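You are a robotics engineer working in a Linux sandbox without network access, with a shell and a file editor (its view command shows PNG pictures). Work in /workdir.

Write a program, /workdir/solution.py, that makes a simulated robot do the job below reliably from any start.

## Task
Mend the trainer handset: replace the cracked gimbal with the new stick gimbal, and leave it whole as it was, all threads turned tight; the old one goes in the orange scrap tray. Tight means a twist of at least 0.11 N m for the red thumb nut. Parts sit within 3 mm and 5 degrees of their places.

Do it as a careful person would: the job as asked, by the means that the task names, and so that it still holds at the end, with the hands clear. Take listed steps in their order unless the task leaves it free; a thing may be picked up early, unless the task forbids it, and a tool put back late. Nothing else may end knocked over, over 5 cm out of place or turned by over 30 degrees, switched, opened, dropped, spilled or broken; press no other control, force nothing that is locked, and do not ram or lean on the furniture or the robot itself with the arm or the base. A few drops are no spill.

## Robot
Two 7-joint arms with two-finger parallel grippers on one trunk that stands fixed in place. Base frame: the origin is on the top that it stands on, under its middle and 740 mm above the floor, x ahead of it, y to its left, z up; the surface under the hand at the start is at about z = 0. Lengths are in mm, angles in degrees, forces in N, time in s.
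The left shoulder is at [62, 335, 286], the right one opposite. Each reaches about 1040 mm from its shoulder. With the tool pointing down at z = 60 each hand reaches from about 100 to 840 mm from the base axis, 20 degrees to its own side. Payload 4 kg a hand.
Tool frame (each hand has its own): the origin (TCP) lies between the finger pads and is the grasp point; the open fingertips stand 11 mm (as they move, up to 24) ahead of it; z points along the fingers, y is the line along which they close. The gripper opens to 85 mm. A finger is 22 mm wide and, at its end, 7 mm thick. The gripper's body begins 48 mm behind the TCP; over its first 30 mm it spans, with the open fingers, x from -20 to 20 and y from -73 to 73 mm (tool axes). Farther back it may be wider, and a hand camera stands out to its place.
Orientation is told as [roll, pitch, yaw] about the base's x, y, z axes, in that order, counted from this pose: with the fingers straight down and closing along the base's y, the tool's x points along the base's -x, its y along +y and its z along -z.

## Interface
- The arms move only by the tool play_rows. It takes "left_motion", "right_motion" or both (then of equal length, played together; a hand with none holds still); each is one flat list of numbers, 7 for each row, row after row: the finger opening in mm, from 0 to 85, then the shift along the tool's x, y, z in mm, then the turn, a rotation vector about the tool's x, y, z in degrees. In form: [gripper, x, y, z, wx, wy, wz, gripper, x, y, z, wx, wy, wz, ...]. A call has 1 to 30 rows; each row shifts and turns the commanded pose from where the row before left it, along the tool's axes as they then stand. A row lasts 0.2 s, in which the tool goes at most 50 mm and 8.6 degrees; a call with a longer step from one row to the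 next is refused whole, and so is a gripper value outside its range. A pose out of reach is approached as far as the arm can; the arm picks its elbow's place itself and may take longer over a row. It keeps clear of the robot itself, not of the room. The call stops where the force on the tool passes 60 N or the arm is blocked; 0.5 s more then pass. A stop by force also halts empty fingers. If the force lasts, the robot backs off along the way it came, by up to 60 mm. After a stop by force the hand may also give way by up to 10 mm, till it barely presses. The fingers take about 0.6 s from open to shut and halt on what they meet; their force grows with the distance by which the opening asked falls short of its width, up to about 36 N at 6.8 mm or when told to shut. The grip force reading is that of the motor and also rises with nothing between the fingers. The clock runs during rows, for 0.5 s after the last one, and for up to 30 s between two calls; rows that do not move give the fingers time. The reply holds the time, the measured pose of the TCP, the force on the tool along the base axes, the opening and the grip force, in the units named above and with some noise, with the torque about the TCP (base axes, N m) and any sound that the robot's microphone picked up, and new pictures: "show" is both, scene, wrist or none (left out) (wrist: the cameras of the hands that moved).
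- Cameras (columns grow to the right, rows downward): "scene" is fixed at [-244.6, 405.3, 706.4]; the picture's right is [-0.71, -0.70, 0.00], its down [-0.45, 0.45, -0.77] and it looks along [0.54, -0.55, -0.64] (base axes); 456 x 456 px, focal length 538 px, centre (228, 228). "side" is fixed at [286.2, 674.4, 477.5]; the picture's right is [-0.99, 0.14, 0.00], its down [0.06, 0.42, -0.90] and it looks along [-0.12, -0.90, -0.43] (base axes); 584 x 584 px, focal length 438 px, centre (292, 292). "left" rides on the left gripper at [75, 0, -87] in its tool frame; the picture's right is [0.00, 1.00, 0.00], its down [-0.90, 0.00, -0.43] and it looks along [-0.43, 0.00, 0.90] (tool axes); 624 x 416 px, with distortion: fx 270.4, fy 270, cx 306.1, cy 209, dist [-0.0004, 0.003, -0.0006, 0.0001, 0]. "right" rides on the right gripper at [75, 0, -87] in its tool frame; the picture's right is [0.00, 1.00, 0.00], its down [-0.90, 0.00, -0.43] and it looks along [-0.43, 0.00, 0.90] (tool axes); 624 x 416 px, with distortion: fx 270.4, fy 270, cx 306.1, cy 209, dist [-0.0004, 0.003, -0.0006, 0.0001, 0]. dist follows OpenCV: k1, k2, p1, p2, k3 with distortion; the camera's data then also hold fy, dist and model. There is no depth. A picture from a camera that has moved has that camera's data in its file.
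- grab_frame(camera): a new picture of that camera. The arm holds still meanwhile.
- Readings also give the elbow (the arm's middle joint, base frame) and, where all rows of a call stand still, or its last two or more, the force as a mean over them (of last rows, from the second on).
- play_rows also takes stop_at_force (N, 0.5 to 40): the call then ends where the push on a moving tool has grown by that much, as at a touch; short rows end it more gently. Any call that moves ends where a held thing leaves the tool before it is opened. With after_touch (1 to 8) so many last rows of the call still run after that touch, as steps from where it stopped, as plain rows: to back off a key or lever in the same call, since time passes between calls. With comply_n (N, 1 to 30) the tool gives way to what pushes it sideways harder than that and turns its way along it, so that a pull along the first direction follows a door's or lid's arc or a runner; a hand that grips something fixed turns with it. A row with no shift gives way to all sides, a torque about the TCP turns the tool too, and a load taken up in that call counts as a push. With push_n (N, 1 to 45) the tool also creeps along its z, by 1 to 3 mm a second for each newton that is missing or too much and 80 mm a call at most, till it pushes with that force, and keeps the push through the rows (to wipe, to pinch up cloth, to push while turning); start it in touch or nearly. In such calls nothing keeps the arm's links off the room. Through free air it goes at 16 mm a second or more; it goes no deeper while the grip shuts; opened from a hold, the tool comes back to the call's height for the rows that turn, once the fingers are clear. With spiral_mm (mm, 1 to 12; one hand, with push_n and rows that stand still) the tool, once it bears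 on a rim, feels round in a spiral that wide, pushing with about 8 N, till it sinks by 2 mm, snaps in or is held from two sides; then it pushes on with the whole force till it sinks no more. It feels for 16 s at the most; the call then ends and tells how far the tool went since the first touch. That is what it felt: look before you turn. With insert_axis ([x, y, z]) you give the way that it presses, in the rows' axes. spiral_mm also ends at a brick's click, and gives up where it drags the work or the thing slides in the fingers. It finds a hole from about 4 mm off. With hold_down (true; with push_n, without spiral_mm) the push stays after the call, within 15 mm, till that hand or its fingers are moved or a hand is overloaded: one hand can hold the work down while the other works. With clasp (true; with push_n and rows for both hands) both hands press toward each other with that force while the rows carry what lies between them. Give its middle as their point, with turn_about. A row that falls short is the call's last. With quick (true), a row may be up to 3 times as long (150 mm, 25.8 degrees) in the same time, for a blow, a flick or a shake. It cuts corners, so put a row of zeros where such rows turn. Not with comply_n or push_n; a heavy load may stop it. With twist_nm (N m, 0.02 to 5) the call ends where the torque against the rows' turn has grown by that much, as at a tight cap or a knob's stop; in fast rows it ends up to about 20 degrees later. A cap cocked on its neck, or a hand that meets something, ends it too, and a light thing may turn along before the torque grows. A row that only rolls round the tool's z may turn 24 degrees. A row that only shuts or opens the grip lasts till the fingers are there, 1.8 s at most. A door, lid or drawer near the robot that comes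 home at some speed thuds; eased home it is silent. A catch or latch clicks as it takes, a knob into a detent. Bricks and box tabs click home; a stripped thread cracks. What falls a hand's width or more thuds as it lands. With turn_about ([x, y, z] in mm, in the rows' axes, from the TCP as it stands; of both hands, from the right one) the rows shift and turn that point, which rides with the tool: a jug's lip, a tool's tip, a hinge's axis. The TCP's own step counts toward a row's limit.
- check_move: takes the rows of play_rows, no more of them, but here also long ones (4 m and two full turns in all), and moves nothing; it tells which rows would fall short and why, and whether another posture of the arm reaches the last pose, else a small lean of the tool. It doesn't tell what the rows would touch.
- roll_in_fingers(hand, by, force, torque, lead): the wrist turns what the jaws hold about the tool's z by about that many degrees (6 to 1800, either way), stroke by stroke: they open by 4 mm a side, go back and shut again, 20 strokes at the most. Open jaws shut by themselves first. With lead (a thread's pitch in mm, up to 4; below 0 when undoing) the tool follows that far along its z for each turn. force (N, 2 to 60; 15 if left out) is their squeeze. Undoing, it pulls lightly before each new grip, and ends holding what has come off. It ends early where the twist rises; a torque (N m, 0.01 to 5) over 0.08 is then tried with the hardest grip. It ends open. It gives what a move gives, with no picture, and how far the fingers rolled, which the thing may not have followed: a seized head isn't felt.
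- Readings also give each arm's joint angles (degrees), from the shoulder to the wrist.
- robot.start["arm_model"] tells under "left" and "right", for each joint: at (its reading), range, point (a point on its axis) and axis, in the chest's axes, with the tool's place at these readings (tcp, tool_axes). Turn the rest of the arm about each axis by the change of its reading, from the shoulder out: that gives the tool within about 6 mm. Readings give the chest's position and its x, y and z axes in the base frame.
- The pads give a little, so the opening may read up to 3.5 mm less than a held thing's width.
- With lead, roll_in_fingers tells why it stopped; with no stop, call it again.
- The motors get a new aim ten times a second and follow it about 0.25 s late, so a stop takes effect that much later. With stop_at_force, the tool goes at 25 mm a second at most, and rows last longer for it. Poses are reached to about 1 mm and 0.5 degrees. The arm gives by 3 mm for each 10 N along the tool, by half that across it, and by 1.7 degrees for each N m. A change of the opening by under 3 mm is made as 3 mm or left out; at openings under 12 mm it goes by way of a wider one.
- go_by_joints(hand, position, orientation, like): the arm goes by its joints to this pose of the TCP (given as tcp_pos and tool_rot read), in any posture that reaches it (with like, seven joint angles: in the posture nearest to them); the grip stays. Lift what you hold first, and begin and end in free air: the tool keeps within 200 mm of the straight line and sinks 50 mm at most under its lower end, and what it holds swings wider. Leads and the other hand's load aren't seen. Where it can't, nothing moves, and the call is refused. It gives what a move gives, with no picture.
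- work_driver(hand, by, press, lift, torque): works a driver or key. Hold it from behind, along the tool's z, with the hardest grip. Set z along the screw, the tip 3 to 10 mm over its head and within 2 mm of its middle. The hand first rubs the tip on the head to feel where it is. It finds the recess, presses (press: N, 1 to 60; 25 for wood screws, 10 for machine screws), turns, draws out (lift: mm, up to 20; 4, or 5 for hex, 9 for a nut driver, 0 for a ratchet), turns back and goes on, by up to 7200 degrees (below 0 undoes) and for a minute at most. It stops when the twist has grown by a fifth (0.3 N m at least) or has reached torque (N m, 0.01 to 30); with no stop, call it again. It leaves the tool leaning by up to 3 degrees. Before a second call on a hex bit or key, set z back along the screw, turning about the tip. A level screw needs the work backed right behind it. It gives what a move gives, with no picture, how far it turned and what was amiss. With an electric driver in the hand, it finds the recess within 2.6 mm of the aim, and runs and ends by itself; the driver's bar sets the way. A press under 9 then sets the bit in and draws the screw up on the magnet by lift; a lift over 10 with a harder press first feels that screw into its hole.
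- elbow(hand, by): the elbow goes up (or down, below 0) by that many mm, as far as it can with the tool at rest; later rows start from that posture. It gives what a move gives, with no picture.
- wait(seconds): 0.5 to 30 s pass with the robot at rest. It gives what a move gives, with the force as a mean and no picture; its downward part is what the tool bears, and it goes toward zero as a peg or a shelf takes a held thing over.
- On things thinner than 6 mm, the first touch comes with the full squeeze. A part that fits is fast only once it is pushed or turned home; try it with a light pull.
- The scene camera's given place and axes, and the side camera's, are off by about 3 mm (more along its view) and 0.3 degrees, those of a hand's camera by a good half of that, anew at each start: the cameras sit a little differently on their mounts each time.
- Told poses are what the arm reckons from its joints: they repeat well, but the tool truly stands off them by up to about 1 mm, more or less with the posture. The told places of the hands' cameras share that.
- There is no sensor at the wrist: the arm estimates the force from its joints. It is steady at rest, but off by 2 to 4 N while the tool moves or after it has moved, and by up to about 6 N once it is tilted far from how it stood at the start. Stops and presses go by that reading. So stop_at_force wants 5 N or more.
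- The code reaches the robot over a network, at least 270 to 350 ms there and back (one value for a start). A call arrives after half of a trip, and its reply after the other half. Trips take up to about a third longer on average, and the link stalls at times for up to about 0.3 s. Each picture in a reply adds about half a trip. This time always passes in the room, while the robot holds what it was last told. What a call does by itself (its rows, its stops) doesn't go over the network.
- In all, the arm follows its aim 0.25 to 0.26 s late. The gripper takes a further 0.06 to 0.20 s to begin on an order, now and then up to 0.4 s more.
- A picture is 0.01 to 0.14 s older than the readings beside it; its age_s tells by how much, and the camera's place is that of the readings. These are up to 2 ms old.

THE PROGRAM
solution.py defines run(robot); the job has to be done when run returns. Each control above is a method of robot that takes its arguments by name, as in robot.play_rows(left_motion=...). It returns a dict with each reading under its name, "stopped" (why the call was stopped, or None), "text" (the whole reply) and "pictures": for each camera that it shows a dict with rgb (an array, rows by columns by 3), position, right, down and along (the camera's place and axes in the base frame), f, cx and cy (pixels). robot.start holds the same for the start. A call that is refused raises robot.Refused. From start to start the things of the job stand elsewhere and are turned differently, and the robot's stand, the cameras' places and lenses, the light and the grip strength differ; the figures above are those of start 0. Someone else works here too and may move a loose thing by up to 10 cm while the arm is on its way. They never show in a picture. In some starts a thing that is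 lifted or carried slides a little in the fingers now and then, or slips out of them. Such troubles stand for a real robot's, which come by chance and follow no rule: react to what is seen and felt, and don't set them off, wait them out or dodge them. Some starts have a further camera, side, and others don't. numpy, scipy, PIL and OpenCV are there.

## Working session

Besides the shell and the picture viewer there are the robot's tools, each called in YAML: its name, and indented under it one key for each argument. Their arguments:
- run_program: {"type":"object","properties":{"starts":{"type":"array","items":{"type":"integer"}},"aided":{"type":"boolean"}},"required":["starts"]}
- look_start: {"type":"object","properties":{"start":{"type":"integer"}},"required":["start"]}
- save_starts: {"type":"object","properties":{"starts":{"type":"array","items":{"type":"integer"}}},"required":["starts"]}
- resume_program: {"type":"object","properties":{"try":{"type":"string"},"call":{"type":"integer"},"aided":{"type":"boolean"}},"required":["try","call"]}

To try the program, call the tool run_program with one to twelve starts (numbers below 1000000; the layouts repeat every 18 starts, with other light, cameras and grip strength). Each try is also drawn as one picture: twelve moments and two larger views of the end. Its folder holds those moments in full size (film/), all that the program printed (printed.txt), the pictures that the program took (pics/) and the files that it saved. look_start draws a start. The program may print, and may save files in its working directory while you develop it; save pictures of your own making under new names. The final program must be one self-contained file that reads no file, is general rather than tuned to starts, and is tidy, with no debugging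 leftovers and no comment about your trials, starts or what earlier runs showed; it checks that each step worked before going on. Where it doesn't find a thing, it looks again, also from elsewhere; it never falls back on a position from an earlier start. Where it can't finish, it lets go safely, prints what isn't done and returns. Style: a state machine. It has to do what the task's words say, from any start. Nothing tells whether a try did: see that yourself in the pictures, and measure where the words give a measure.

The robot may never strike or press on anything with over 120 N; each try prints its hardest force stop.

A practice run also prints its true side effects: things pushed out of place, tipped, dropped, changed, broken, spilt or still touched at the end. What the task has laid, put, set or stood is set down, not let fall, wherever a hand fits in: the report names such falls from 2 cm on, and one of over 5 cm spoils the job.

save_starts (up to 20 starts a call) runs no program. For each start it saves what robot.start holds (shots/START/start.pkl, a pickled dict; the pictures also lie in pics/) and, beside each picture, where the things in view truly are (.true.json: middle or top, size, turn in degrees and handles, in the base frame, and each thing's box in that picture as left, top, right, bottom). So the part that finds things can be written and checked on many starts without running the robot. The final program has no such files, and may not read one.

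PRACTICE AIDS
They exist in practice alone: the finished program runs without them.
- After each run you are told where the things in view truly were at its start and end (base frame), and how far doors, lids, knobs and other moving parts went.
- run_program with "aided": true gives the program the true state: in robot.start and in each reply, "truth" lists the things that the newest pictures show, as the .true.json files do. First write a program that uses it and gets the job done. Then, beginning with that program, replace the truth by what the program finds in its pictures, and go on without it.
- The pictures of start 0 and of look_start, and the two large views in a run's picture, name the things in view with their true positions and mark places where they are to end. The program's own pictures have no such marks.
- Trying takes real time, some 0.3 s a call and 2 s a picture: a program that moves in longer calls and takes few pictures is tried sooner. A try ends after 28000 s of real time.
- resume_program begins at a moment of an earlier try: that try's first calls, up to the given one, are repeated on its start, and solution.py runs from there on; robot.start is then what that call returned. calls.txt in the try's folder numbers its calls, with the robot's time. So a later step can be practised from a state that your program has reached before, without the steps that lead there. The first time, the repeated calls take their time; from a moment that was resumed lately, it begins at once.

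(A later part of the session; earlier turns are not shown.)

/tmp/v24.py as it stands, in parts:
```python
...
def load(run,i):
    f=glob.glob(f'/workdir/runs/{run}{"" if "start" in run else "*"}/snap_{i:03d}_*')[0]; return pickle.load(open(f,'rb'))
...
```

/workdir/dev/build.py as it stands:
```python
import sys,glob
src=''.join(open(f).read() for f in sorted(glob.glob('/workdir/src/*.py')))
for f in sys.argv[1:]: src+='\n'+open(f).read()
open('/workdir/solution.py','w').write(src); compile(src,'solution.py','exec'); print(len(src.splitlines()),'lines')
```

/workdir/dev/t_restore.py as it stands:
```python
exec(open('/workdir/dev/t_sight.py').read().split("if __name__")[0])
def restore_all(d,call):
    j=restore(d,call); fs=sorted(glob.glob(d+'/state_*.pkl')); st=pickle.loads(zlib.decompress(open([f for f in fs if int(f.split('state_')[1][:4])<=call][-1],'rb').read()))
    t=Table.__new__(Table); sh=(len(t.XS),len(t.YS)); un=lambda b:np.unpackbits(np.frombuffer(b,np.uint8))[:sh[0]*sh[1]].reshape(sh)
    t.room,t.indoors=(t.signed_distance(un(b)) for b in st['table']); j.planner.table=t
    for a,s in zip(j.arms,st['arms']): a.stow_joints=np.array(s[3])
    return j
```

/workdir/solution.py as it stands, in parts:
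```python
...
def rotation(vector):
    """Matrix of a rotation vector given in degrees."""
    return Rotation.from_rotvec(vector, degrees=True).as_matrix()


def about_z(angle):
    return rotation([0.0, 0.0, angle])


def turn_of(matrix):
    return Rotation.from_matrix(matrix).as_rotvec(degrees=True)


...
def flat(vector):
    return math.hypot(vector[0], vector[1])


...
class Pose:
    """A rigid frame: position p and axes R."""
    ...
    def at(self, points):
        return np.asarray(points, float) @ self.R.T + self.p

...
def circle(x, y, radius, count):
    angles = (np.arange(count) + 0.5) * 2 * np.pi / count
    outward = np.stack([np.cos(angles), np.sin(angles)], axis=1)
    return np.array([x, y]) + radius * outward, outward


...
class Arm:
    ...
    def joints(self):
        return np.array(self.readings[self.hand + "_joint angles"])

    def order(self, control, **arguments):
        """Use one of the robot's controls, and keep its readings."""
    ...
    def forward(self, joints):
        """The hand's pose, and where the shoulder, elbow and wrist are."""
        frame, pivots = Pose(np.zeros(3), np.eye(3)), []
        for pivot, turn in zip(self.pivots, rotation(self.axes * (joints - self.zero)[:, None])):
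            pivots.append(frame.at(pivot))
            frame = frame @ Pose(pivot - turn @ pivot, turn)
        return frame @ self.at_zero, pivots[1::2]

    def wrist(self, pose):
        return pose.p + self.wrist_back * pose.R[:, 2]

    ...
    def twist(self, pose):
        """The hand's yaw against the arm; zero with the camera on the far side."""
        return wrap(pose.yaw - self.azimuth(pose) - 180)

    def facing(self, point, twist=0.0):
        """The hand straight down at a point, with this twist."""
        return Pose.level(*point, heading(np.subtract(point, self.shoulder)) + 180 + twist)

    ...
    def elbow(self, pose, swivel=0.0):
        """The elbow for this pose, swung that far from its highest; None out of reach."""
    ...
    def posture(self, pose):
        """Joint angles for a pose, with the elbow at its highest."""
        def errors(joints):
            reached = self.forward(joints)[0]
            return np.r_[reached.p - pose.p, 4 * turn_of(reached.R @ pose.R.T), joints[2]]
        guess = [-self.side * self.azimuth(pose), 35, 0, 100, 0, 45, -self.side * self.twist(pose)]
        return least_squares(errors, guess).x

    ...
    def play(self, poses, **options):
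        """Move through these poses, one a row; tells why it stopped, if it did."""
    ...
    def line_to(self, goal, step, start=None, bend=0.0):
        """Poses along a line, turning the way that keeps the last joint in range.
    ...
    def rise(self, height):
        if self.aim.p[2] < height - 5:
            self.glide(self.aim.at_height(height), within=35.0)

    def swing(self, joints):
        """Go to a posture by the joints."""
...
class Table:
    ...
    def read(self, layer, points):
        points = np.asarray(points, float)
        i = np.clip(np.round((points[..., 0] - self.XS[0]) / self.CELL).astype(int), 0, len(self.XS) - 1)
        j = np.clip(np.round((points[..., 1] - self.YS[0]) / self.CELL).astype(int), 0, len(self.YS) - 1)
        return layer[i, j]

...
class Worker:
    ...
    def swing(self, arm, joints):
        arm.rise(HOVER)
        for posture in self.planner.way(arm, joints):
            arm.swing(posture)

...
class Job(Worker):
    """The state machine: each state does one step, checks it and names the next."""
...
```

run_program:
  starts: [15,8,7,14,3,0]
  aided: true

```text
start 15: the program ran to its end; ended at 2047 s after 950 calls; force stops 0; side effects: none; picture: runs/026_start15/film.png
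truly, at the start (base frame, mm): blue handset body middle [211.0, -28.0, 27.0], turned -68.0 degrees; stick gimbal middle [180.0, 11.0, 40.0], turned -68.0 degrees; stick gimbal middle [439.0, 9.0, 26.0], turned -71.0 degrees; handset faceplate middle [198.0, -33.0, 48.0], turned -68.0 degrees; red thumb nut middle [151.0, -52.0, 48.0], turned -68.0 degrees; red thumb nut middle [245.0, -14.0, 48.0], turned -68.0 degrees; cracked gimbal middle [216.0, -76.0, 40.0], turned -68.0 degrees; orange scrap tray top [409.0, -120.0, 4.0], turned 106.0 degrees; leaflet middle [594.0, 58.0, 133.0], turned -90.0 degrees; orange scrap tray middle [409.0, -120.0, 15.0], turned -74.0 degrees
truly, at the end (base frame, mm): blue handset body middle [212.0, -26.0, 27.0], turned -77.0 degrees; stick gimbal middle [188.0, 17.0, 40.0], turned -77.0 degrees; stick gimbal middle [210.0, -74.0, 40.0], turned -77.0 degrees; handset faceplate middle [199.0, -29.0, 48.0], turned -76.0 degrees; red thumb nut middle [149.0, -41.0, 48.0], turned 59.0 degrees; red thumb nut middle [248.0, -17.0, 48.0], turned 120.0 degrees; cracked gimbal middle [408.0, -120.0, 30.0], turned 106.0 degrees; orange scrap tray top [409.0, -120.0, 4.0], turned 106.0 degrees
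UNDO_NUTS: d
SCRAP_OLD: d
FIT_PLATE: the faceplate has slid in the fingers
The handset is mended.
sim 2047 real 3071 calls 950

start 8: the program ran to its end; ended at 1816 s after 833 calls; force stops 0; side effects: none; picture: runs/026_start8/film.png
truly, at the start (base frame, mm): blue handset body middle [290.0, 80.0, 27.0], turned -120.0 degrees; stick gimbal middle [302.0, 127.0, 40.0], turned -120.0 degrees; stick gimbal middle [247.0, 243.0, 26.0], turned 105.0 degrees; handset faceplate middle [278.0, 87.0, 48.0], turned -120.0 degrees; red thumb nut middle [234.0, 112.0, 48.0], turned -120.0 degrees; red thumb nut middle [322.0, 61.0, 48.0], turned -120.0 degrees; cracked gimbal middle [255.0, 46.0, 40.0], turned -120.0 degrees; orange scrap tray top [250.0, -173.0, 4.0], turned 118.0 degrees; leaflet middle [578.0, 70.0, 133.0], turned -91.0 degrees; orange scrap tray middle [250.0, -173.0, 15.0], turned -62.0 degrees
truly, at the end (base frame, mm): blue handset body middle [289.0, 79.0, 27.0], turned -120.0 degrees; stick gimbal middle [301.0, 126.0, 40.0], turned -120.0 degrees; stick gimbal middle [254.0, 45.0, 40.0], turned 60.0 degrees; handset faceplate middle [278.0, 86.0, 48.0], turned -120.0 degrees; red thumb nut middle [233.0, 111.0, 48.0], turned 92.0 degrees; red thumb nut middle [322.0, 60.0, 48.0], turned 90.0 degrees; cracked gimbal middle [251.0, -173.0, 30.0], turned -151.0 degrees; orange scrap tray top [250.0, -173.0, 4.0], turned 118.0 degrees
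UNDO_NUTS: d
SCRAP_OLD: d
The handset is mended.
sim 1816 real 2914 calls 833

start 7: the program ran to its end; ended at 2540 s after 1089 calls; force stops 0; side effects: none; picture: runs/026_start7/film.png
truly, at the start (base frame, mm): blue handset body middle [209.0, 5.0, 27.0], turned -38.0 degrees; stick gimbal middle [163.0, 24.0, 40.0], turned -38.0 degrees; stick gimbal middle [258.0, 288.0, 26.0], turned 158.0 degrees; handset faceplate middle [200.0, -5.0, 48.0], turned -38.0 degrees; red thumb nut middle [169.0, -45.0, 48.0], turned -38.0 degrees; red thumb nut middle [232.0, 35.0, 48.0], turned -38.0 degrees; cracked gimbal middle [237.0, -34.0, 40.0], turned -38.0 degrees; orange scrap tray top [295.0, -251.0, 4.0], turned 128.0 degrees; leaflet middle [553.0, 75.0, 133.0], turned -96.0 degrees; orange scrap tray middle [295.0, -251.0, 15.0], turned -52.0 degrees
truly, at the end (base frame, mm): blue handset body middle [212.0, 7.0, 27.0], turned -38.0 degrees; stick gimbal middle [167.0, 26.0, 40.0], turned -38.0 degrees; stick gimbal middle [241.0, -32.0, 40.0], turned 142.0 degrees; handset faceplate middle [204.0, -3.0, 48.0], turned -38.0 degrees; red thumb nut middle [172.0, -43.0, 48.0], turned -145.0 degrees; red thumb nut middle [235.0, 37.0, 48.0], turned 170.0 degrees; cracked gimbal middle [294.0, -252.0, 30.0], turned -142.0 degrees; orange scrap tray top [294.0, -252.0, 4.0], turned 128.0 degrees
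UNDO_NUTS: d
SCRAP_OLD: d
SCRAP_OLD: the thumb nut is not where it was
SCRAP_OLD: the cracked gimbal is no longer in the fingers
FIT_PLATE: something has slipped out of the right hand
FIT_PLATE: something has slipped out of the right hand
FIT_PLATE: the faceplate has moved
FIT_PLATE: the faceplate has slid in the fingers
FIT_PLATE: the faceplate has slid in the fingers
The handset is mended.
sim 2540 real 3791 calls 1089

start 14: the program ran to its end; ended at 1243 s after 546 calls; force stops 0; side effects: none; picture: runs/026_start14/film.png
truly, at the start (base frame, mm): blue handset body middle [203.0, -40.0, 27.0], turned -112.0 degrees; stick gimbal middle [209.0, 9.0, 40.0], turned -112.0 degrees; stick gimbal middle [129.0, 195.0, 26.0], turned -117.0 degrees; handset faceplate middle [191.0, -34.0, 48.0], turned -112.0 degrees; red thumb nut middle [144.0, -15.0, 48.0], turned -112.0 degrees; red thumb nut middle [238.0, -54.0, 48.0], turned -112.0 degrees; cracked gimbal middle [173.0, -78.0, 40.0], turned -112.0 degrees; orange scrap tray top [374.0, -312.0, 4.0], turned 84.0 degrees; leaflet middle [480.0, 11.0, 133.0], turned -86.0 degrees; orange scrap tray middle [374.0, -312.0, 15.0], turned -96.0 degrees
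truly, at the end (base frame, mm): blue handset body middle [200.0, -125.0, 27.0], turned -87.0 degrees; stick gimbal middle [184.0, -79.0, 40.0], turned -87.0 degrees; stick gimbal middle [129.0, 195.0, 26.0], turned -117.0 degrees; handset faceplate middle [325.0, 340.0, 10.0], turned -10.0 degrees; red thumb nut middle [310.0, 40.0, 7.0], turned -153.0 degrees; red thumb nut middle [296.0, 159.0, 7.0], turned 110.0 degrees; cracked gimbal middle [45.0, -71.0, 26.0], turned -113.0 degrees; orange scrap tray top [374.0, -312.0, 4.0], turned 84.0 degrees; orange scrap tray middle [374.0, -312.0, 15.0], turned -96.0 degrees; leaflet middle [483.0, 11.0, 133.0], turned -87.0 degrees
UNDO_NUTS: d
SCRAP_OLD: d
SCRAP_OLD: no arm can move the cracked gimbal
SCRAP_OLD: no arm can move the cracked gimbal
SCRAP_OLD: no arm can move the cracked gimbal
SCRAP_OLD: no arm can move the cracked gimbal
SCRAP_OLD: no arm can move the cracked gimbal
SCRAP_OLD: no arm can move the cracked gimbal
SCRAP_OLD: no arm can move the cracked gimbal
SCRAP_OLD: no arm can move the cracked gimbal
SCRAP_OLD: no arm can move the cracked gimbal
SCRAP_OLD: no arm can move the cracked gimbal
SCRAP_OLD: no arm can move the cracked gimbal
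Not done: put the cracked gimbal in the scrap tray; fit the new gimbal; put the faceplate back; put the thumb nuts back and tighten them; leave the handset where it was; check the work
sim 1243 real 1944 calls 546

start 3: the program ran to its end; ended at 1658 s after 885 calls; force stops 0; side effects: none; picture: runs/026_start3/film.png
truly, at the start (base frame, mm): blue handset body middle [204.0, 162.0, 27.0], turned -110.0 degrees; stick gimbal middle [207.0, 211.0, 40.0], turned -110.0 degrees; stick gimbal middle [148.0, 345.0, 26.0], turned 12.0 degrees; handset faceplate middle [191.0, 167.0, 48.0], turned -110.0 degrees; red thumb nut middle [143.0, 184.0, 48.0], turned -110.0 degrees; red thumb nut middle [239.0, 149.0, 48.0], turned -110.0 degrees; cracked gimbal middle [175.0, 122.0, 40.0], turned -110.0 degrees; orange scrap tray top [187.0, -194.0, 4.0], turned 111.0 degrees; leaflet middle [531.0, 208.0, 133.0], turned -97.0 degrees; orange scrap tray middle [187.0, -194.0, 15.0], turned -69.0 degrees
truly, at the end (base frame, mm): blue handset body middle [202.0, 161.0, 27.0], turned -110.0 degrees; stick gimbal middle [205.0, 210.0, 40.0], turned -110.0 degrees; stick gimbal middle [173.0, 122.0, 40.0], turned -19.0 degrees; handset faceplate middle [189.0, 166.0, 48.0], turned -110.0 degrees; red thumb nut middle [141.0, 183.0, 48.0], turned -37.0 degrees; red thumb nut middle [237.0, 149.0, 48.0], turned 83.0 degrees; cracked gimbal middle [187.0, -193.0, 30.0], turned 21.0 degrees; orange scrap tray top [187.0, -194.0, 4.0], turned 111.0 degrees
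UNDO_NUTS: d
SCRAP_OLD: d
DO_UP_NUTS: something has slipped out of the right hand
The handset is mended.
sim 1658 real 2737 calls 885

start 0: the program ran to its end; ended at 1773 s after 839 calls; force stops 0; side effects: none; picture: runs/026_start0/film.png
truly, at the start (base frame, mm): blue handset body middle [265.0, -69.0, 27.0], turned -40.0 degrees; stick gimbal middle [221.0, -49.0, 40.0], turned -40.0 degrees; stick gimbal middle [85.0, 73.0, 26.0], turned 155.0 degrees; handset faceplate middle [257.0, -80.0, 48.0], turned -40.0 degrees; red thumb nut middle [224.0, -118.0, 48.0], turned -40.0 degrees; red thumb nut middle [290.0, -41.0, 48.0], turned -40.0 degrees; cracked gimbal middle [292.0, -110.0, 40.0], turned -40.0 degrees; orange scrap tray top [335.0, -306.0, 4.0], turned 101.0 degrees; leaflet middle [543.0, 10.0, 133.0], turned -91.0 degrees; orange scrap tray middle [335.0, -306.0, 15.0], turned -79.0 degrees
truly, at the end (base frame, mm): blue handset body middle [264.0, -71.0, 27.0], turned -60.0 degrees; stick gimbal middle [229.0, -37.0, 40.0], turned -60.0 degrees; stick gimbal middle [276.0, -119.0, 40.0], turned 30.0 degrees; handset faceplate middle [253.0, -78.0, 48.0], turned -60.0 degrees; red thumb nut middle [208.0, -103.0, 48.0], turned 50.0 degrees; red thumb nut middle [296.0, -52.0, 48.0], turned 66.0 degrees; cracked gimbal middle [335.0, -306.0, 30.0], turned 11.0 degrees; orange scrap tray top [335.0, -306.0, 4.0], turned 101.0 degrees
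UNDO_NUTS: d
UNDO_NUTS: the right hand did not get through: stopped in row 29 (right hand): the arm was blocked (upper arm on something outside); the commanded pose is now the measured one
UNDO_NUTS: the right hand did not get through: stopped in row 2 (right hand): the arm was blocked (upper arm on something outside); the commanded pose is now the measured one
SCRAP_OLD: d
FIT_PLATE: the faceplate has moved
DO_UP_NUTS: something has slipped out of the right hand
The handset is mended.
sim 1773 real 2996 calls 839
```

```bash
cd /workdir; grep -n '!!\|DROP\|clear_round\|rescue ->\|=====' runs/026_start0/log.txt | awk '!s[substr($0,index($0," c"),60)]++' | sed 's/  */ /g' | cut -c1-170 | head -50
```

```text
1: 0.0 c0 ===== SURVEY real 0
27: 26.2 c10 ===== MAKE_ROOM real 45
30: 26.2 c10 ===== INSPECT real 47
57: 64.2 c19 ===== UNDO_NUTS real 85
392: 272.4 c151 DROP thumb nut at <24.0 80.0 72.0 y0.0>
394: 273.7 c152 !! d
395: 273.7 c152 !! d
453: 385.3 c183 clear_round thumb nut
454: 385.3 c183 clear_round -> False
456: 385.3 c183 rescue -> (221.76,right,<-15.1 0.0 26.9 y180.0 t60.0>,<580.0 -350.0 1.8 y41.9 t20.0>)
476: 423.2 c195 !! the right hand did not get through: stopped in row 29 (right hand): the arm was blocked (upper arm on something outside); the commanded pose is now the
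477: 423.2 c195 !! the right hand did not get through: stopped in row 29 (right hand): the arm was blocked (upper arm on something outside); the commanded pose is now the
478: 423.2 c195 !! the right hand did not get through: stopped in row 29 (right hand): the arm was blocked (upper arm on something outside); the commanded pose is now the
479: 423.2 c195 !! the right hand did not get through: stopped in row 29 (right hand): the arm was blocked (upper arm on something outside); the commanded pose is now the
489: 429.3 c199 !! the right hand did not get through: stopped in row 2 (right hand): the arm was blocked (upper arm on something outside); the commanded pose is now the 
490: 429.3 c199 !! the right hand did not get through: stopped in row 2 (right hand): the arm was blocked (upper arm on something outside); the commanded pose is now the 
491: 429.3 c199 !! the right hand did not get through: stopped in row 2 (right hand): the arm was blocked (upper arm on something outside); the commanded pose is now the 
492: 429.3 c199 !! the right hand did not get through: stopped in row 2 (right hand): the arm was blocked (upper arm on something outside); the commanded pose is now the 
546: 494.7 c225 ===== UNDO_NUTS real 786
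881: 716.4 c362 ===== LIFT_PLATE real 1301
913: 748.7 c379 ===== SCRAP_OLD real 1339
940: 780.5 c393 DROP cracked gimbal at <50.0 -85.3 68.0 y0.0>
942: 782.0 c394 !! d
985: 865.0 c415 clear_round cracked gimbal
986: 865.0 c415 clear_round -> False
988: 865.0 c415 rescue -> (285.97,left,<-18.8 0.0 15.3 y0.0 t80.0>,<400.0 295.0 15.4 y75.5 t40.0>)
1053: 990.0 c448 ===== SCRAP_OLD real 1628
1110:1059.3 c474 ===== FIT_NEW real 1718
1226:1149.3 c520 ===== FIT_PLATE real 1862
1238:1155.9 c523 !! the faceplate has moved
1239:1155.9 c523 !! the faceplate has moved
1240:1155.9 c523 !! the faceplate has moved
1242:1155.9 c523 ===== FIT_PLATE real 1872
1292:1188.7 c543 ===== DO_UP_NUTS real 1922
1319:1213.7 c555 !! something has slipped out of the right hand
1320:1213.7 c555 !! something has slipped out of the right hand
1321:1213.7 c555 !! something has slipped out of the right hand
1322:1213.7 c555 !! something has slipped out of the right hand
1363:1285.3 c576 ===== DO_UP_NUTS real 2028
2038:1729.2 c828 ===== PUT_BACK real 2951
2039:1729.2 c828 ===== CHECK real 2951
```

```bash
cd /workdir; awk '/ c18[4-9] | c19[0-9] | c20[0-6] /' runs/026_start0/log.txt | grep -v 'TRUE\|!!' | sed 's/  */ /g' | cut -c1-210
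```

```text
 390.6 c184 . play l 1 [327.4, -35.6, 150.2] [0.1, -0.1, -93.8] F [-1.2, -1.6, 1.3] M 0.2 w 85.1 j3 2 j7 -139 
 398.6 c185 . go_b l 0 [370.4, 117.2, 660.7] [0.0, 32.8, 145.9] F [0.6, -0.7, 1.0] M 0.18 w 85.1 j3 0 j7 -0 
 402.6 c186 . go_b r 0 [331.0, -30.8, 149.6] [1.2, 2.4, -133.0] F [-0.3, -1.5, 0.8] M 0.15 w 12.1 j3 -1 j7 -3 
 403.8 c187 . play r 1 [330.6, -30.0, 149.8] [1.2, 2.4, -133.0] F [-0.9, -1.1, 1.1] M 0.16 w 31.9 j3 -1 j7 -4 
 407.6 c188 . play r 15 [12] [330.6, -30.5, 79.2] [1.2, 2.4, -133.0] F [-1.5, -1.3, 2.0] M 0.19 w 31.9 j3 -1 j7 -4 
 408.7 c189 . play r 1 [12] [330.6, -30.5, 79.6] [1.2, 2.4, -133.0] F [-1.5, -1.3, 1.9] M 0.19 w 31.9 j3 -1 j7 -4 
 410.5 c190 . play r 5 [12] [332.1, -30.0, 57.8] [1.2, 2.4, -133.0] F [0.8, -1.7, -0.7] M 0.14 w 31.9 j3 -1 j7 -4 
 412.0 c191 . play r 1 [332.1, -30.0, 57.7] [1.2, 2.4, -133.0] F [0.8, -1.7, -0.6] M 0.14 w 22.0 j3 -1 j7 -4 
 412.0 c192 look right
 412.0 c192 fit NUT <324.3 -39.8 34.6 y46.7 t59.2> d [-2.2 -0.5 4. ] [-0.8 1.5 -0. ] score 1.00 seen 0.74
 412.0 c192 set_down <580.0 -350.0 1.8 y41.9 t20.0>
 412.0 c192 carry <580.0 -350.0 1.8 y41.9 t20.0>
 415.2 c193 . play r 9 [331.6, -30.4, 106.2] [1.2, 2.4, -133.0] F [0.7, 0.3, 0.5] M -0.08 w 22.0 j3 -1 j7 -4 
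 421.6 c194 . play r 30 [503.0, -340.1, 47.4] [0.5, 34.0, -136.7] F [0.1, -3.0, -0.4] M 0.24 w 22.0 j3 -42 j7 46 STOP stopped in row 29 (right hand): the arm was blocked (upper arm on something outside); the co
 423.2 c195 . play r 27 [503.4, -340.7, 47.2] [0.9, 34.2, -136.4] F [0.6, -0.9, -1.2] M 0.14 w 22.0 j3 -42 j7 47 STOP stopped in row 2 (right hand): the arm was blocked (upper arm on something outside); the com
 423.2 c195 recover
 424.2 c196 . play r 1 [503.5, -340.4, 47.5] [0.9, 34.2, -136.4] F [-0.9, -0.8, -0.1] M -0.09 w 22.0 j3 -42 j7 47 
 424.2 c196 park [ 503.5 -340.4 47.5]
 424.2 c196 plan -> (132.43,right,<-15.1 0.0 26.9 y180.0 t60.0>,<490.0 -410.0 1.8 y34.0 t20.0>)
 424.2 c196 set_down <490.0 -410.0 1.8 y34.0 t20.0>
 424.2 c196 carry <490.0 -410.0 1.8 y34.0 t20.0>
 426.0 c197 . play r 1 [503.5, -340.3, 47.5] [0.9, 34.2, -136.4] F [-0.8, -0.8, -0.1] M -0.07 w 22.0 j3 -42 j7 47 
 428.0 c198 . play r 4 [503.1, -326.3, 49.4] [1.2, 34.4, -135.4] F [-0.7, -0.3, 1.2] M 0.0 w 22.0 j3 -42 j7 46 STOP stopped in row 2 (right hand): the arm was blocked (upper arm on something outside); the comma
 429.3 c199 . play r 1 [504.4, -340.3, 47.8] [1.7, 34.4, -135.3] F [1.2, -0.1, 0.5] M 0.13 w 22.0 j3 -42 j7 47 STOP stopped in row 1 (right hand): the arm was blocked (upper arm on something outside); the comma
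 429.3 c199 recover
 430.4 c200 . play r 1 [504.4, -339.8, 47.9] [1.6, 34.4, -135.4] F [1.1, -1.8, -1.2] M 0.18 w 22.0 j3 -42 j7 47 
 430.4 c200 park [ 504.4 -339.8 47.9]
 430.4 c200 plan -> (141.19,right,<-15.1 0.0 26.9 y180.0 t60.0>,<580.0 -455.0 1.8 y-13.3 t20.0>)
 430.4 c200 set_down <580.0 -455.0 1.8 y-13.3 t20.0>
 430.4 c200 carry <580.0 -455.0 1.8 y-13.3 t20.0>
 432.2 c201 . play r 1 [504.5, -340.2, 47.2] [1.7, 34.4, -135.3] F [-1.1, -1.4, -0.9] M 0.05 w 22.0 j3 -42 j7 47 
 434.9 c202 . play r 9 [575.0, -452.8, 45.8] [-0.1, 39.8, 166.7] F [0.4, -0.3, 0.5] M -0.06 w 22.0 j3 -21 j7 26 
 434.9 c202 lower <580.0 -455.0 1.8 y-13.3 t20.0>
 438.1 c203 . play r 13 [6] [575.3, -453.4, 32.0] [-0.1, 39.8, 166.8] F [1.0, 0.2, 4.0] M 0.03 w 22.0 j3 -22 j7 27 STOP stopped in row 12 (right hand): the force on the tool changed by as much as was asked; the
 438.1 c203 lower -> -0.29
 438.1 c203 release <580.0 -455.0 1.8 y-13.3 t20.0>
 439.4 c204 . play r 1 [575.3, -453.4, 31.9] [-0.1, 39.8, 166.8] F [0.9, 0.2, 3.5] M 0.02 w 31.9 j3 -22 j7 27 
 441.1 c205 . play r 4 [575.1, -453.7, 54.5] [-0.1, 39.8, 166.8] F [1.4, -0.4, 2.3] M -0.24 w 31.9 j3 -21 j7 27 
 442.9 c206 . play r 4 [574.6, -453.4, 150.2] [-0.1, 39.8, 166.8] F [0.9, -2.1, 0.4] M 0.08 w 31.9 j3 -16 j7 30 
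 442.9 c206 retrieve thumb nut
 442.9 c206 find_fallen thumb nut
 442.9 c206 travel right <580.0 -455.0 225.0 y16.5>
```

View /workdir/runs/026_start0/film.png

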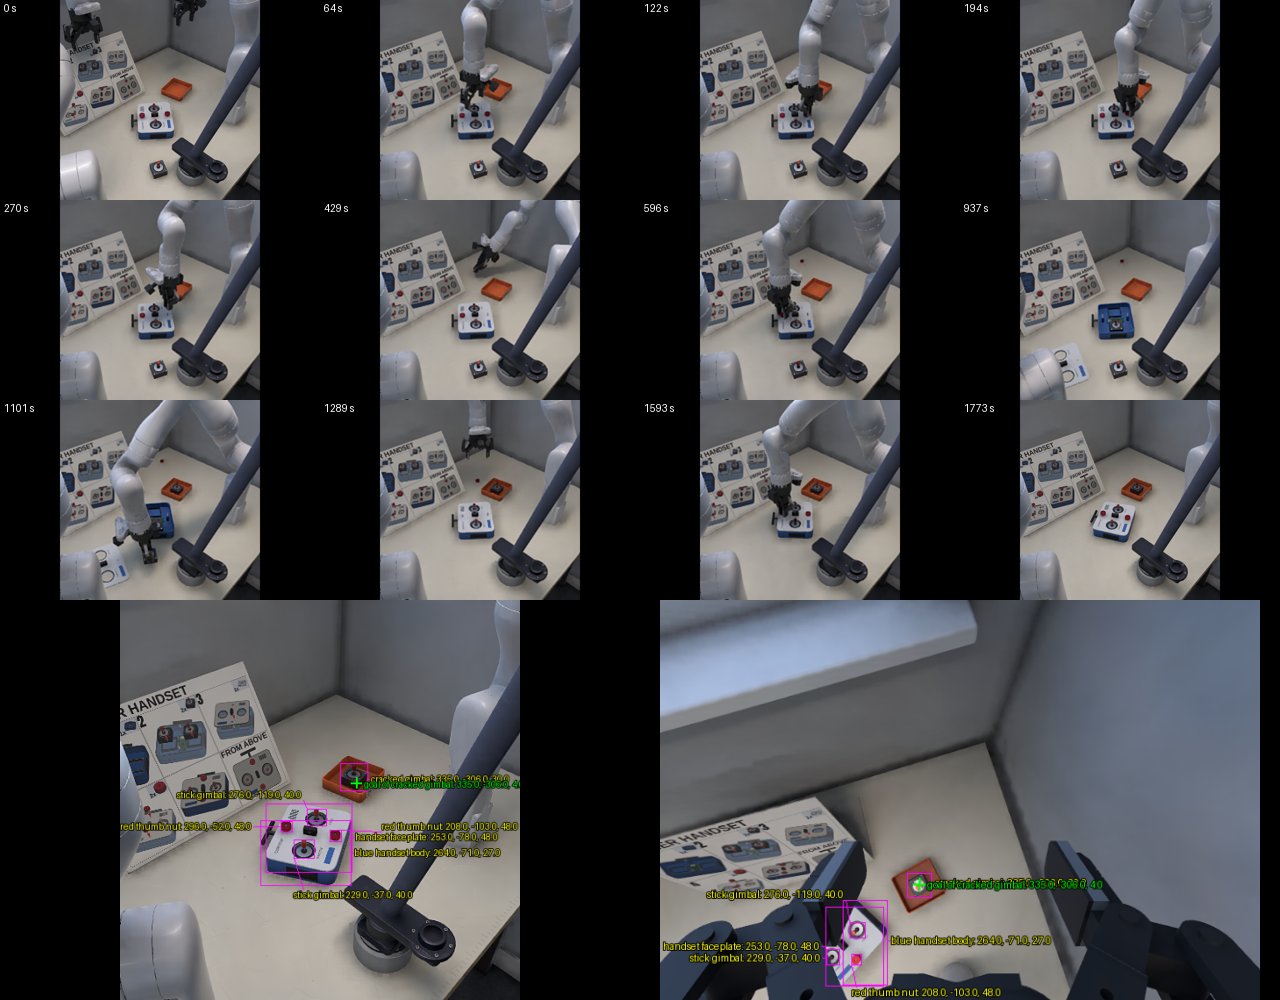

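```bash
cd /workdir; cp solution.py old/solution_026.py; cat > dev/x_elbow.py <<'EOF'
import pickle as _pk
def run(robot):
    w = Job(robot); L, R = w.arms; rng = np.random.default_rng(1); out = []
    R.rise(320); L.rise(320); R.swing(R.stow_joints)
    for k in range(14):
        ends = []
        while len(ends) < 2:
            p = [rng.uniform(200, 420), rng.uniform(-60, 330), 200]
            pose = L.facing(p, rng.uniform(-70, 70)); pose = Pose(pose.p, rotation([*(circle(0, 0, rng.choice([0, 35]), 12)[0][rng.integers(12)]), 0]) @ pose.R)
            e = L.elbow(pose)
            if e is not None and flat(L.wrist(pose) - L.shoulder) > 200 and L.wrist(pose)[0] > 170: ends.append(pose)
        try:
            L.swing(L.posture(ends[0]))
            poses = L.line_to(ends[1], 25); j0 = L.joints; a0 = L.aim
            st = L.play(poses); j1 = L.joints; e1 = L.readings['left_elbow']; t1 = L.readings['t']
            r = L.order(robot.elbow, hand='left', by=150)
            out.append((j0, [(p.p, p.R) for p in [a0] + poses], j1))
            print(k, len(poses), st, 'j3 %.0f' % j1[2], e1, '-> j3 %.0f' % L.joints[2], L.readings['left_elbow'], 'top', L.elbow(L.pose).round(), 'dt %.1f' % (r['t'] - t1), 'tcp err %.1f' % np.linalg.norm(L.pose.p - L.aim.p), r['stopped'] or '')
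        except Setback as e: print(k, str(e)[:150])
    _pk.dump(out, open('ways.pkl', 'wb'))
EOF
python dev/build.py dev/x_elbow.py
```

```text
2116 lines
```

run_program:
  starts: [0]
  aided: true

```text
start 0: the program ran to its end; ended at 129 s after 45 calls; force stops 0; side effects: none; picture: runs/027_start0/film.png
truly, at the start (base frame, mm): blue handset body middle [265.0, -69.0, 27.0], turned -40.0 degrees; stick gimbal middle [221.0, -49.0, 40.0], turned -40.0 degrees; stick gimbal middle [85.0, 73.0, 26.0], turned 155.0 degrees; handset faceplate middle [257.0, -80.0, 48.0], turned -40.0 degrees; red thumb nut middle [224.0, -118.0, 48.0], turned -40.0 degrees; red thumb nut middle [290.0, -41.0, 48.0], turned -40.0 degrees; cracked gimbal middle [292.0, -110.0, 40.0], turned -40.0 degrees; orange scrap tray top [335.0, -306.0, 4.0], turned 101.0 degrees; leaflet middle [543.0, 10.0, 133.0], turned -91.0 degrees; orange scrap tray middle [335.0, -306.0, 15.0], turned -79.0 degrees
truly, at the end (base frame, mm): blue handset body middle [265.0, -69.0, 27.0], turned -40.0 degrees; stick gimbal middle [221.0, -49.0, 40.0], turned -40.0 degrees; stick gimbal middle [85.0, 73.0, 26.0], turned 155.0 degrees; handset faceplate middle [257.0, -80.0, 48.0], turned -40.0 degrees; red thumb nut middle [224.0, -118.0, 48.0], turned -40.0 degrees; red thumb nut middle [290.0, -41.0, 48.0], turned -40.0 degrees; cracked gimbal middle [292.0, -110.0, 40.0], turned -40.0 degrees; orange scrap tray top [335.0, -306.0, 4.0], turned 101.0 degrees; leaflet middle [543.0, 10.0, 133.0], turned -91.0 degrees
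0 10 None j3 -2 [105.1, 291.9, 701.9] -> j3 -2 [105.1, 291.9, 701.9] top [100. 287. 702.] dt 1.2 tcp err 0.6 
1 13 None j3 11 [45.9, 346.0, 705.9] -> j3 11 [45.8, 344.9, 706.1] top [ 43. 337. 706.] dt 1.1 tcp err 0.5 
2 9 None j3 12 [157.9, 215.8, 679.0] -> j3 12 [157.1, 215.9, 679.0] top [169. 230. 679.] dt 1.1 tcp err 0.5 
3 10 None j3 6 [146.0, 227.0, 684.8] -> j3 6 [146.0, 227.0, 684.8] top [150. 230. 685.] dt 1.1 tcp err 0.4 
4 10 None j3 21 [269.9, 278.1, 647.0] -> j3 21 [269.0, 278.1, 646.9] top [268. 325. 651.] dt 1.2 tcp err 0.5 
5 12 None j3 14 [138.0, 304.9, 699.0] -> j3 14 [138.9, 304.9, 698.1] top [140. 317. 699.] dt 1.2 tcp err 0.5 
6 8 None j3 -24 [124.9, 317.0, 701.0] -> j3 -24 [124.9, 317.0, 701.0] top [106. 294. 703.] dt 1.2 tcp err 0.5 
7 9 None j3 10 [235.1, 117.1, 603.0] -> j3 10 [235.9, 117.1, 604.1] top [251. 132. 604.] dt 1.1 tcp err 0.5 
8 11 None j3 -16 [319.9, 194.1, 586.9] -> j3 -1 [297.0, 166.0, 592.0] top [291. 158. 593.] dt 1.6 tcp err 0.7 
9 6 None j3 -8 [268.1, 201.9, 628.9] -> j3 -8 [268.2, 201.9, 628.0] top [251. 180. 630.] dt 1.2 tcp err 0.1 
10 11 None j3 3 [42.0, 355.0, 706.1] -> j3 3 [43.0, 354.2, 706.1] top [ 38. 349. 706.] dt 1.2 tcp err 0.5 
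11 9 None j3 -11 [327.1, 204.9, 587.1] -> j3 -11 [327.0, 205.1, 586.0] top [308. 177. 589.] dt 1.1 tcp err 0.3 
12 12 None j3 18 [178.0, 208.8, 671.0] -> j3 18 [178.0, 208.8, 671.0] top [196. 237. 673.] dt 1.1 tcp err 0.4 
13 9 None j3 15 [233.9, 331.1, 669.1] -> j3 15 [234.0, 330.0, 669.0] top [229. 357. 670.] dt 1.2 tcp err 0.2
```

```bash
cd /workdir; cp old/solution_026.py solution.py; cat > /tmp/x4.py <<'EOF'
exec(open('/workdir/dev/t_restore.py').read())
j=restore_all('runs/026_start0',150); L,R=j.arms; t=j.planner.table
def with_j3(arm,pose,j3):
    def err(q):
        r=arm.forward(q)[0]; return np.r_[r.p-pose.p,4*turn_of(r.R@pose.R.T),5*(q[2]-j3)]
    return least_squares(err,arm.posture(pose)).x
P=lambda p,r:Pose(p,Rotation.from_euler('xyz',r,degrees=True).as_matrix())
pose=P([503.0,-340.1,47.4],[0.5,34.0,-136.7]); q=with_j3(R,pose,-42); e=R.forward(q)[1][1]
print(q,'elbow',e,'top',R.elbow(pose),'wrist',R.wrist(pose),'indoors',t.read(t.indoors,e),t.read(t.indoors,R.elbow(pose)),'twist',R.twist(pose))
def follow(arm,q,poses,damp=0.0):
    q=np.array(q,float)
    for goal in poses:
        frame=Pose(np.zeros(3),np.eye(3)); ax=[];pv=[]
        for pivot,axis,turn in zip(arm.pivots,arm.axes,rotation(arm.axes*(q-arm.zero)[:,None])):
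            pv.append(frame.at(pivot)); ax.append(frame.R@axis); frame=frame@Pose(pivot-turn@pivot,turn)
        h=frame@arm.at_zero; ax=np.array(ax)
        J=np.vstack([np.cross(ax,h.p-np.array(pv)).T*np.pi/180,ax.T])
        q+=np.linalg.pinv(J)@np.r_[goal.p-h.p,turn_of(goal.R@h.R.T)]
    return q
for j0,poses,j1 in pickle.load(open('runs/027_start0/ways.pkl','rb')):
    ps=[Pose(*p) for p in poses]; q=follow(L,j0,ps[1:]+ps[-1:])
    print('j3 true %.0f pred %.0f'%(j1[2],q[2]),'elbow err %.0f'%np.linalg.norm(L.forward(q)[1][1]-L.forward(j1)[1][1]),'drift %.0f'%np.linalg.norm(L.elbow(ps[-1])-L.forward(j1)[1][1]))
a=P([331.6,-30.4,106.2],[1.2,2.4,-133.0]); q0=with_j3(R,a,-1)
for bend in (0,.5,1,-.5,-1,-2):
    hold=Pose([-15.1,0,26.9],about_z(180)@rotation([0,60,0])); 
    way=R.line_to(P([575,-350,47],[0,40,-138]),20,a,bend); q=q0; out=[]
    for w in way:
        q=follow(R,q,[w]); out.append((round(q[2]),int(t.read(t.indoors,R.forward(q)[1][1]))))
    print(bend,out[::2])
EOF
python /tmp/x4.py
```

```text
[ -51.47   49.05  -42.    126.2  -152.3     1.51  220.26] elbow [ 250.95 -580.63  564.97] top [ 308.92 -430.12  610.22] wrist [ 375.2  -456.82  303.98] indoors 35.0 185.0 twist 65.09306751249119
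j3 true -2 pred -0 elbow err 1 drift 7
j3 true 11 pred 14 elbow err 2 drift 10
j3 true 12 pred 13 elbow err 2 drift 18
j3 true 6 pred 6 elbow err 1 drift 4
j3 true 21 pred 19 elbow err 4 drift 47
j3 true 14 pred 15 elbow err 1 drift 11
j3 true -24 pred -27 elbow err 4 drift 30
j3 true 10 pred -2 elbow err 34 drift 22
j3 true -16 pred -16 elbow err 1 drift 47
j3 true -8 pred -8 elbow err 2 drift 29
j3 true 3 pred 6 elbow err 2 drift 7
j3 true -11 pred -10 elbow err 1 drift 35
j3 true 18 pred 20 elbow err 3 drift 34
j3 true 15 pred 15 elbow err 2 drift 27
0 [(-1, 315), (-2, 325), (-4, 340), (-9, 335), (-16, 295), (-23, 250), (-30, 195), (-35, 145), (-39, 90), (-43, 40), (-47, -10)]
0.5 [(-1, 320), (-2, 330), (-4, 345), (-8, 350), (-14, 310), (-21, 265), (-28, 215), (-33, 155), (-38, 100), (-43, 45), (-47, -10)]
1 [(-1, 320), (-2, 330), (-4, 350), (-7, 360), (-13, 325), (-19, 280), (-26, 230), (-32, 170), (-37, 110), (-42, 50), (-47, -10)]
-0.5 [(-1, 315), (-2, 320), (-5, 335), (-11, 325), (-18, 280), (-26, 230), (-31, 180), (-36, 130), (-40, 80), (-44, 35), (-47, -10)]
-1 [(-1, 315), (-2, 320), (-5, 330), (-12, 315), (-21, 265), (-28, 215), (-33, 160), (-37, 115), (-41, 70), (-44, 30), (-47, -10)]
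-2 [(-1, 310), (-2, 310), (-7, 320), (-16, 285), (-26, 230), (-33, 175), (-37, 125), (-40, 85), (-43, 45), (-45, 20), (-47, -10)]
```

```bash
cd /workdir; for r in 14 7; do echo "== $r"; grep '!!\|DROP\|clear_round ->\|rescue ->\|TRUE leaflet' runs/026_start$r/log.txt | sed 's/  */ /g; s/^ *[0-9.]* //' | uniq | cut -c1-150 | head -48; done
```

```text
== 14
c4 TRUE leaflet [480.0, 11.0, 133.0] y-86.0 t0
c212 DROP thumb nut at <-20.0 84.0 72.0 y-0.0>
c213 !! d
c258 clear_round -> True
c276 rescue -> (223.54,right,<-23.1 0.0 13.1 y0.0 t60.0>,<310.0 40.0 1.8 y-85.6 t20.0>)
c485 TRUE leaflet [483.0, 11.0, 133.0] y-87.0 t0
c500 DROP cracked gimbal at <-50.0 -85.2 68.0 y-0.0>
c501 !! d
c526 !! no arm can move the cracked gimbal
c528 !! no arm can move the cracked gimbal
c530 !! no arm can move the cracked gimbal
c532 !! no arm can move the cracked gimbal
c534 !! no arm can move the cracked gimbal
c536 !! no arm can move the cracked gimbal
c538 !! no arm can move the cracked gimbal
c540 !! no arm can move the cracked gimbal
c542 !! no arm can move the cracked gimbal
c544 !! no arm can move the cracked gimbal
c546 !! no arm can move the cracked gimbal
== 7
c2 TRUE leaflet [553.0, 75.0, 133.0] y-96.0 t0
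c181 DROP thumb nut at <-20.0 84.0 72.0 y0.0>
c182 !! d
c213 clear_round -> False
c213 rescue -> (135.10,left,<15.9 -0.0 26.8 y180.0 t20.0>,<340.0 145.0 0.0 y62.9>)
c418 DROP cracked gimbal at <-0.0 85.3 68.0 y-0.0>
c419 !! d
c444 !! the thumb nut is not where it was
c462 rescue -> (129.92,right,<0.0 22.2 42.2 y90.0 t110.0>,<370.0 235.0 22.6 y156.3 t70.0>)
c473 !! the cracked gimbal is no longer in the fingers
c494 rescue -> (178.89,left,<-14.6 0.0 24.3 y180.0 t50.0>,<505.0 430.0 4.2 y44.9 t10.0>)
c547 rescue -> (150.44,left,<-4.0 -6.9 -13.0 y60.0 t140.0>,<325.0 145.0 13.2 y-174.9 t100.0>)
c580 rescue -> (204.38,left,<-22.0 0.0 17.0 y0.0 t50.0>,<355.0 130.0 0.9 y-115.9 t10.0>)
c674 !! something has slipped out of the right hand
c697 !! something has slipped out of the right hand
c718 rescue -> (165.21,right,<0.0 0.0 68.7 y-90.0>,<520.0 -320.0 -38.0 y-85.8>)
c746 !! the faceplate has moved
c760 !! the faceplate has slid in the fingers
c781 !! the faceplate has slid in the fingers
```

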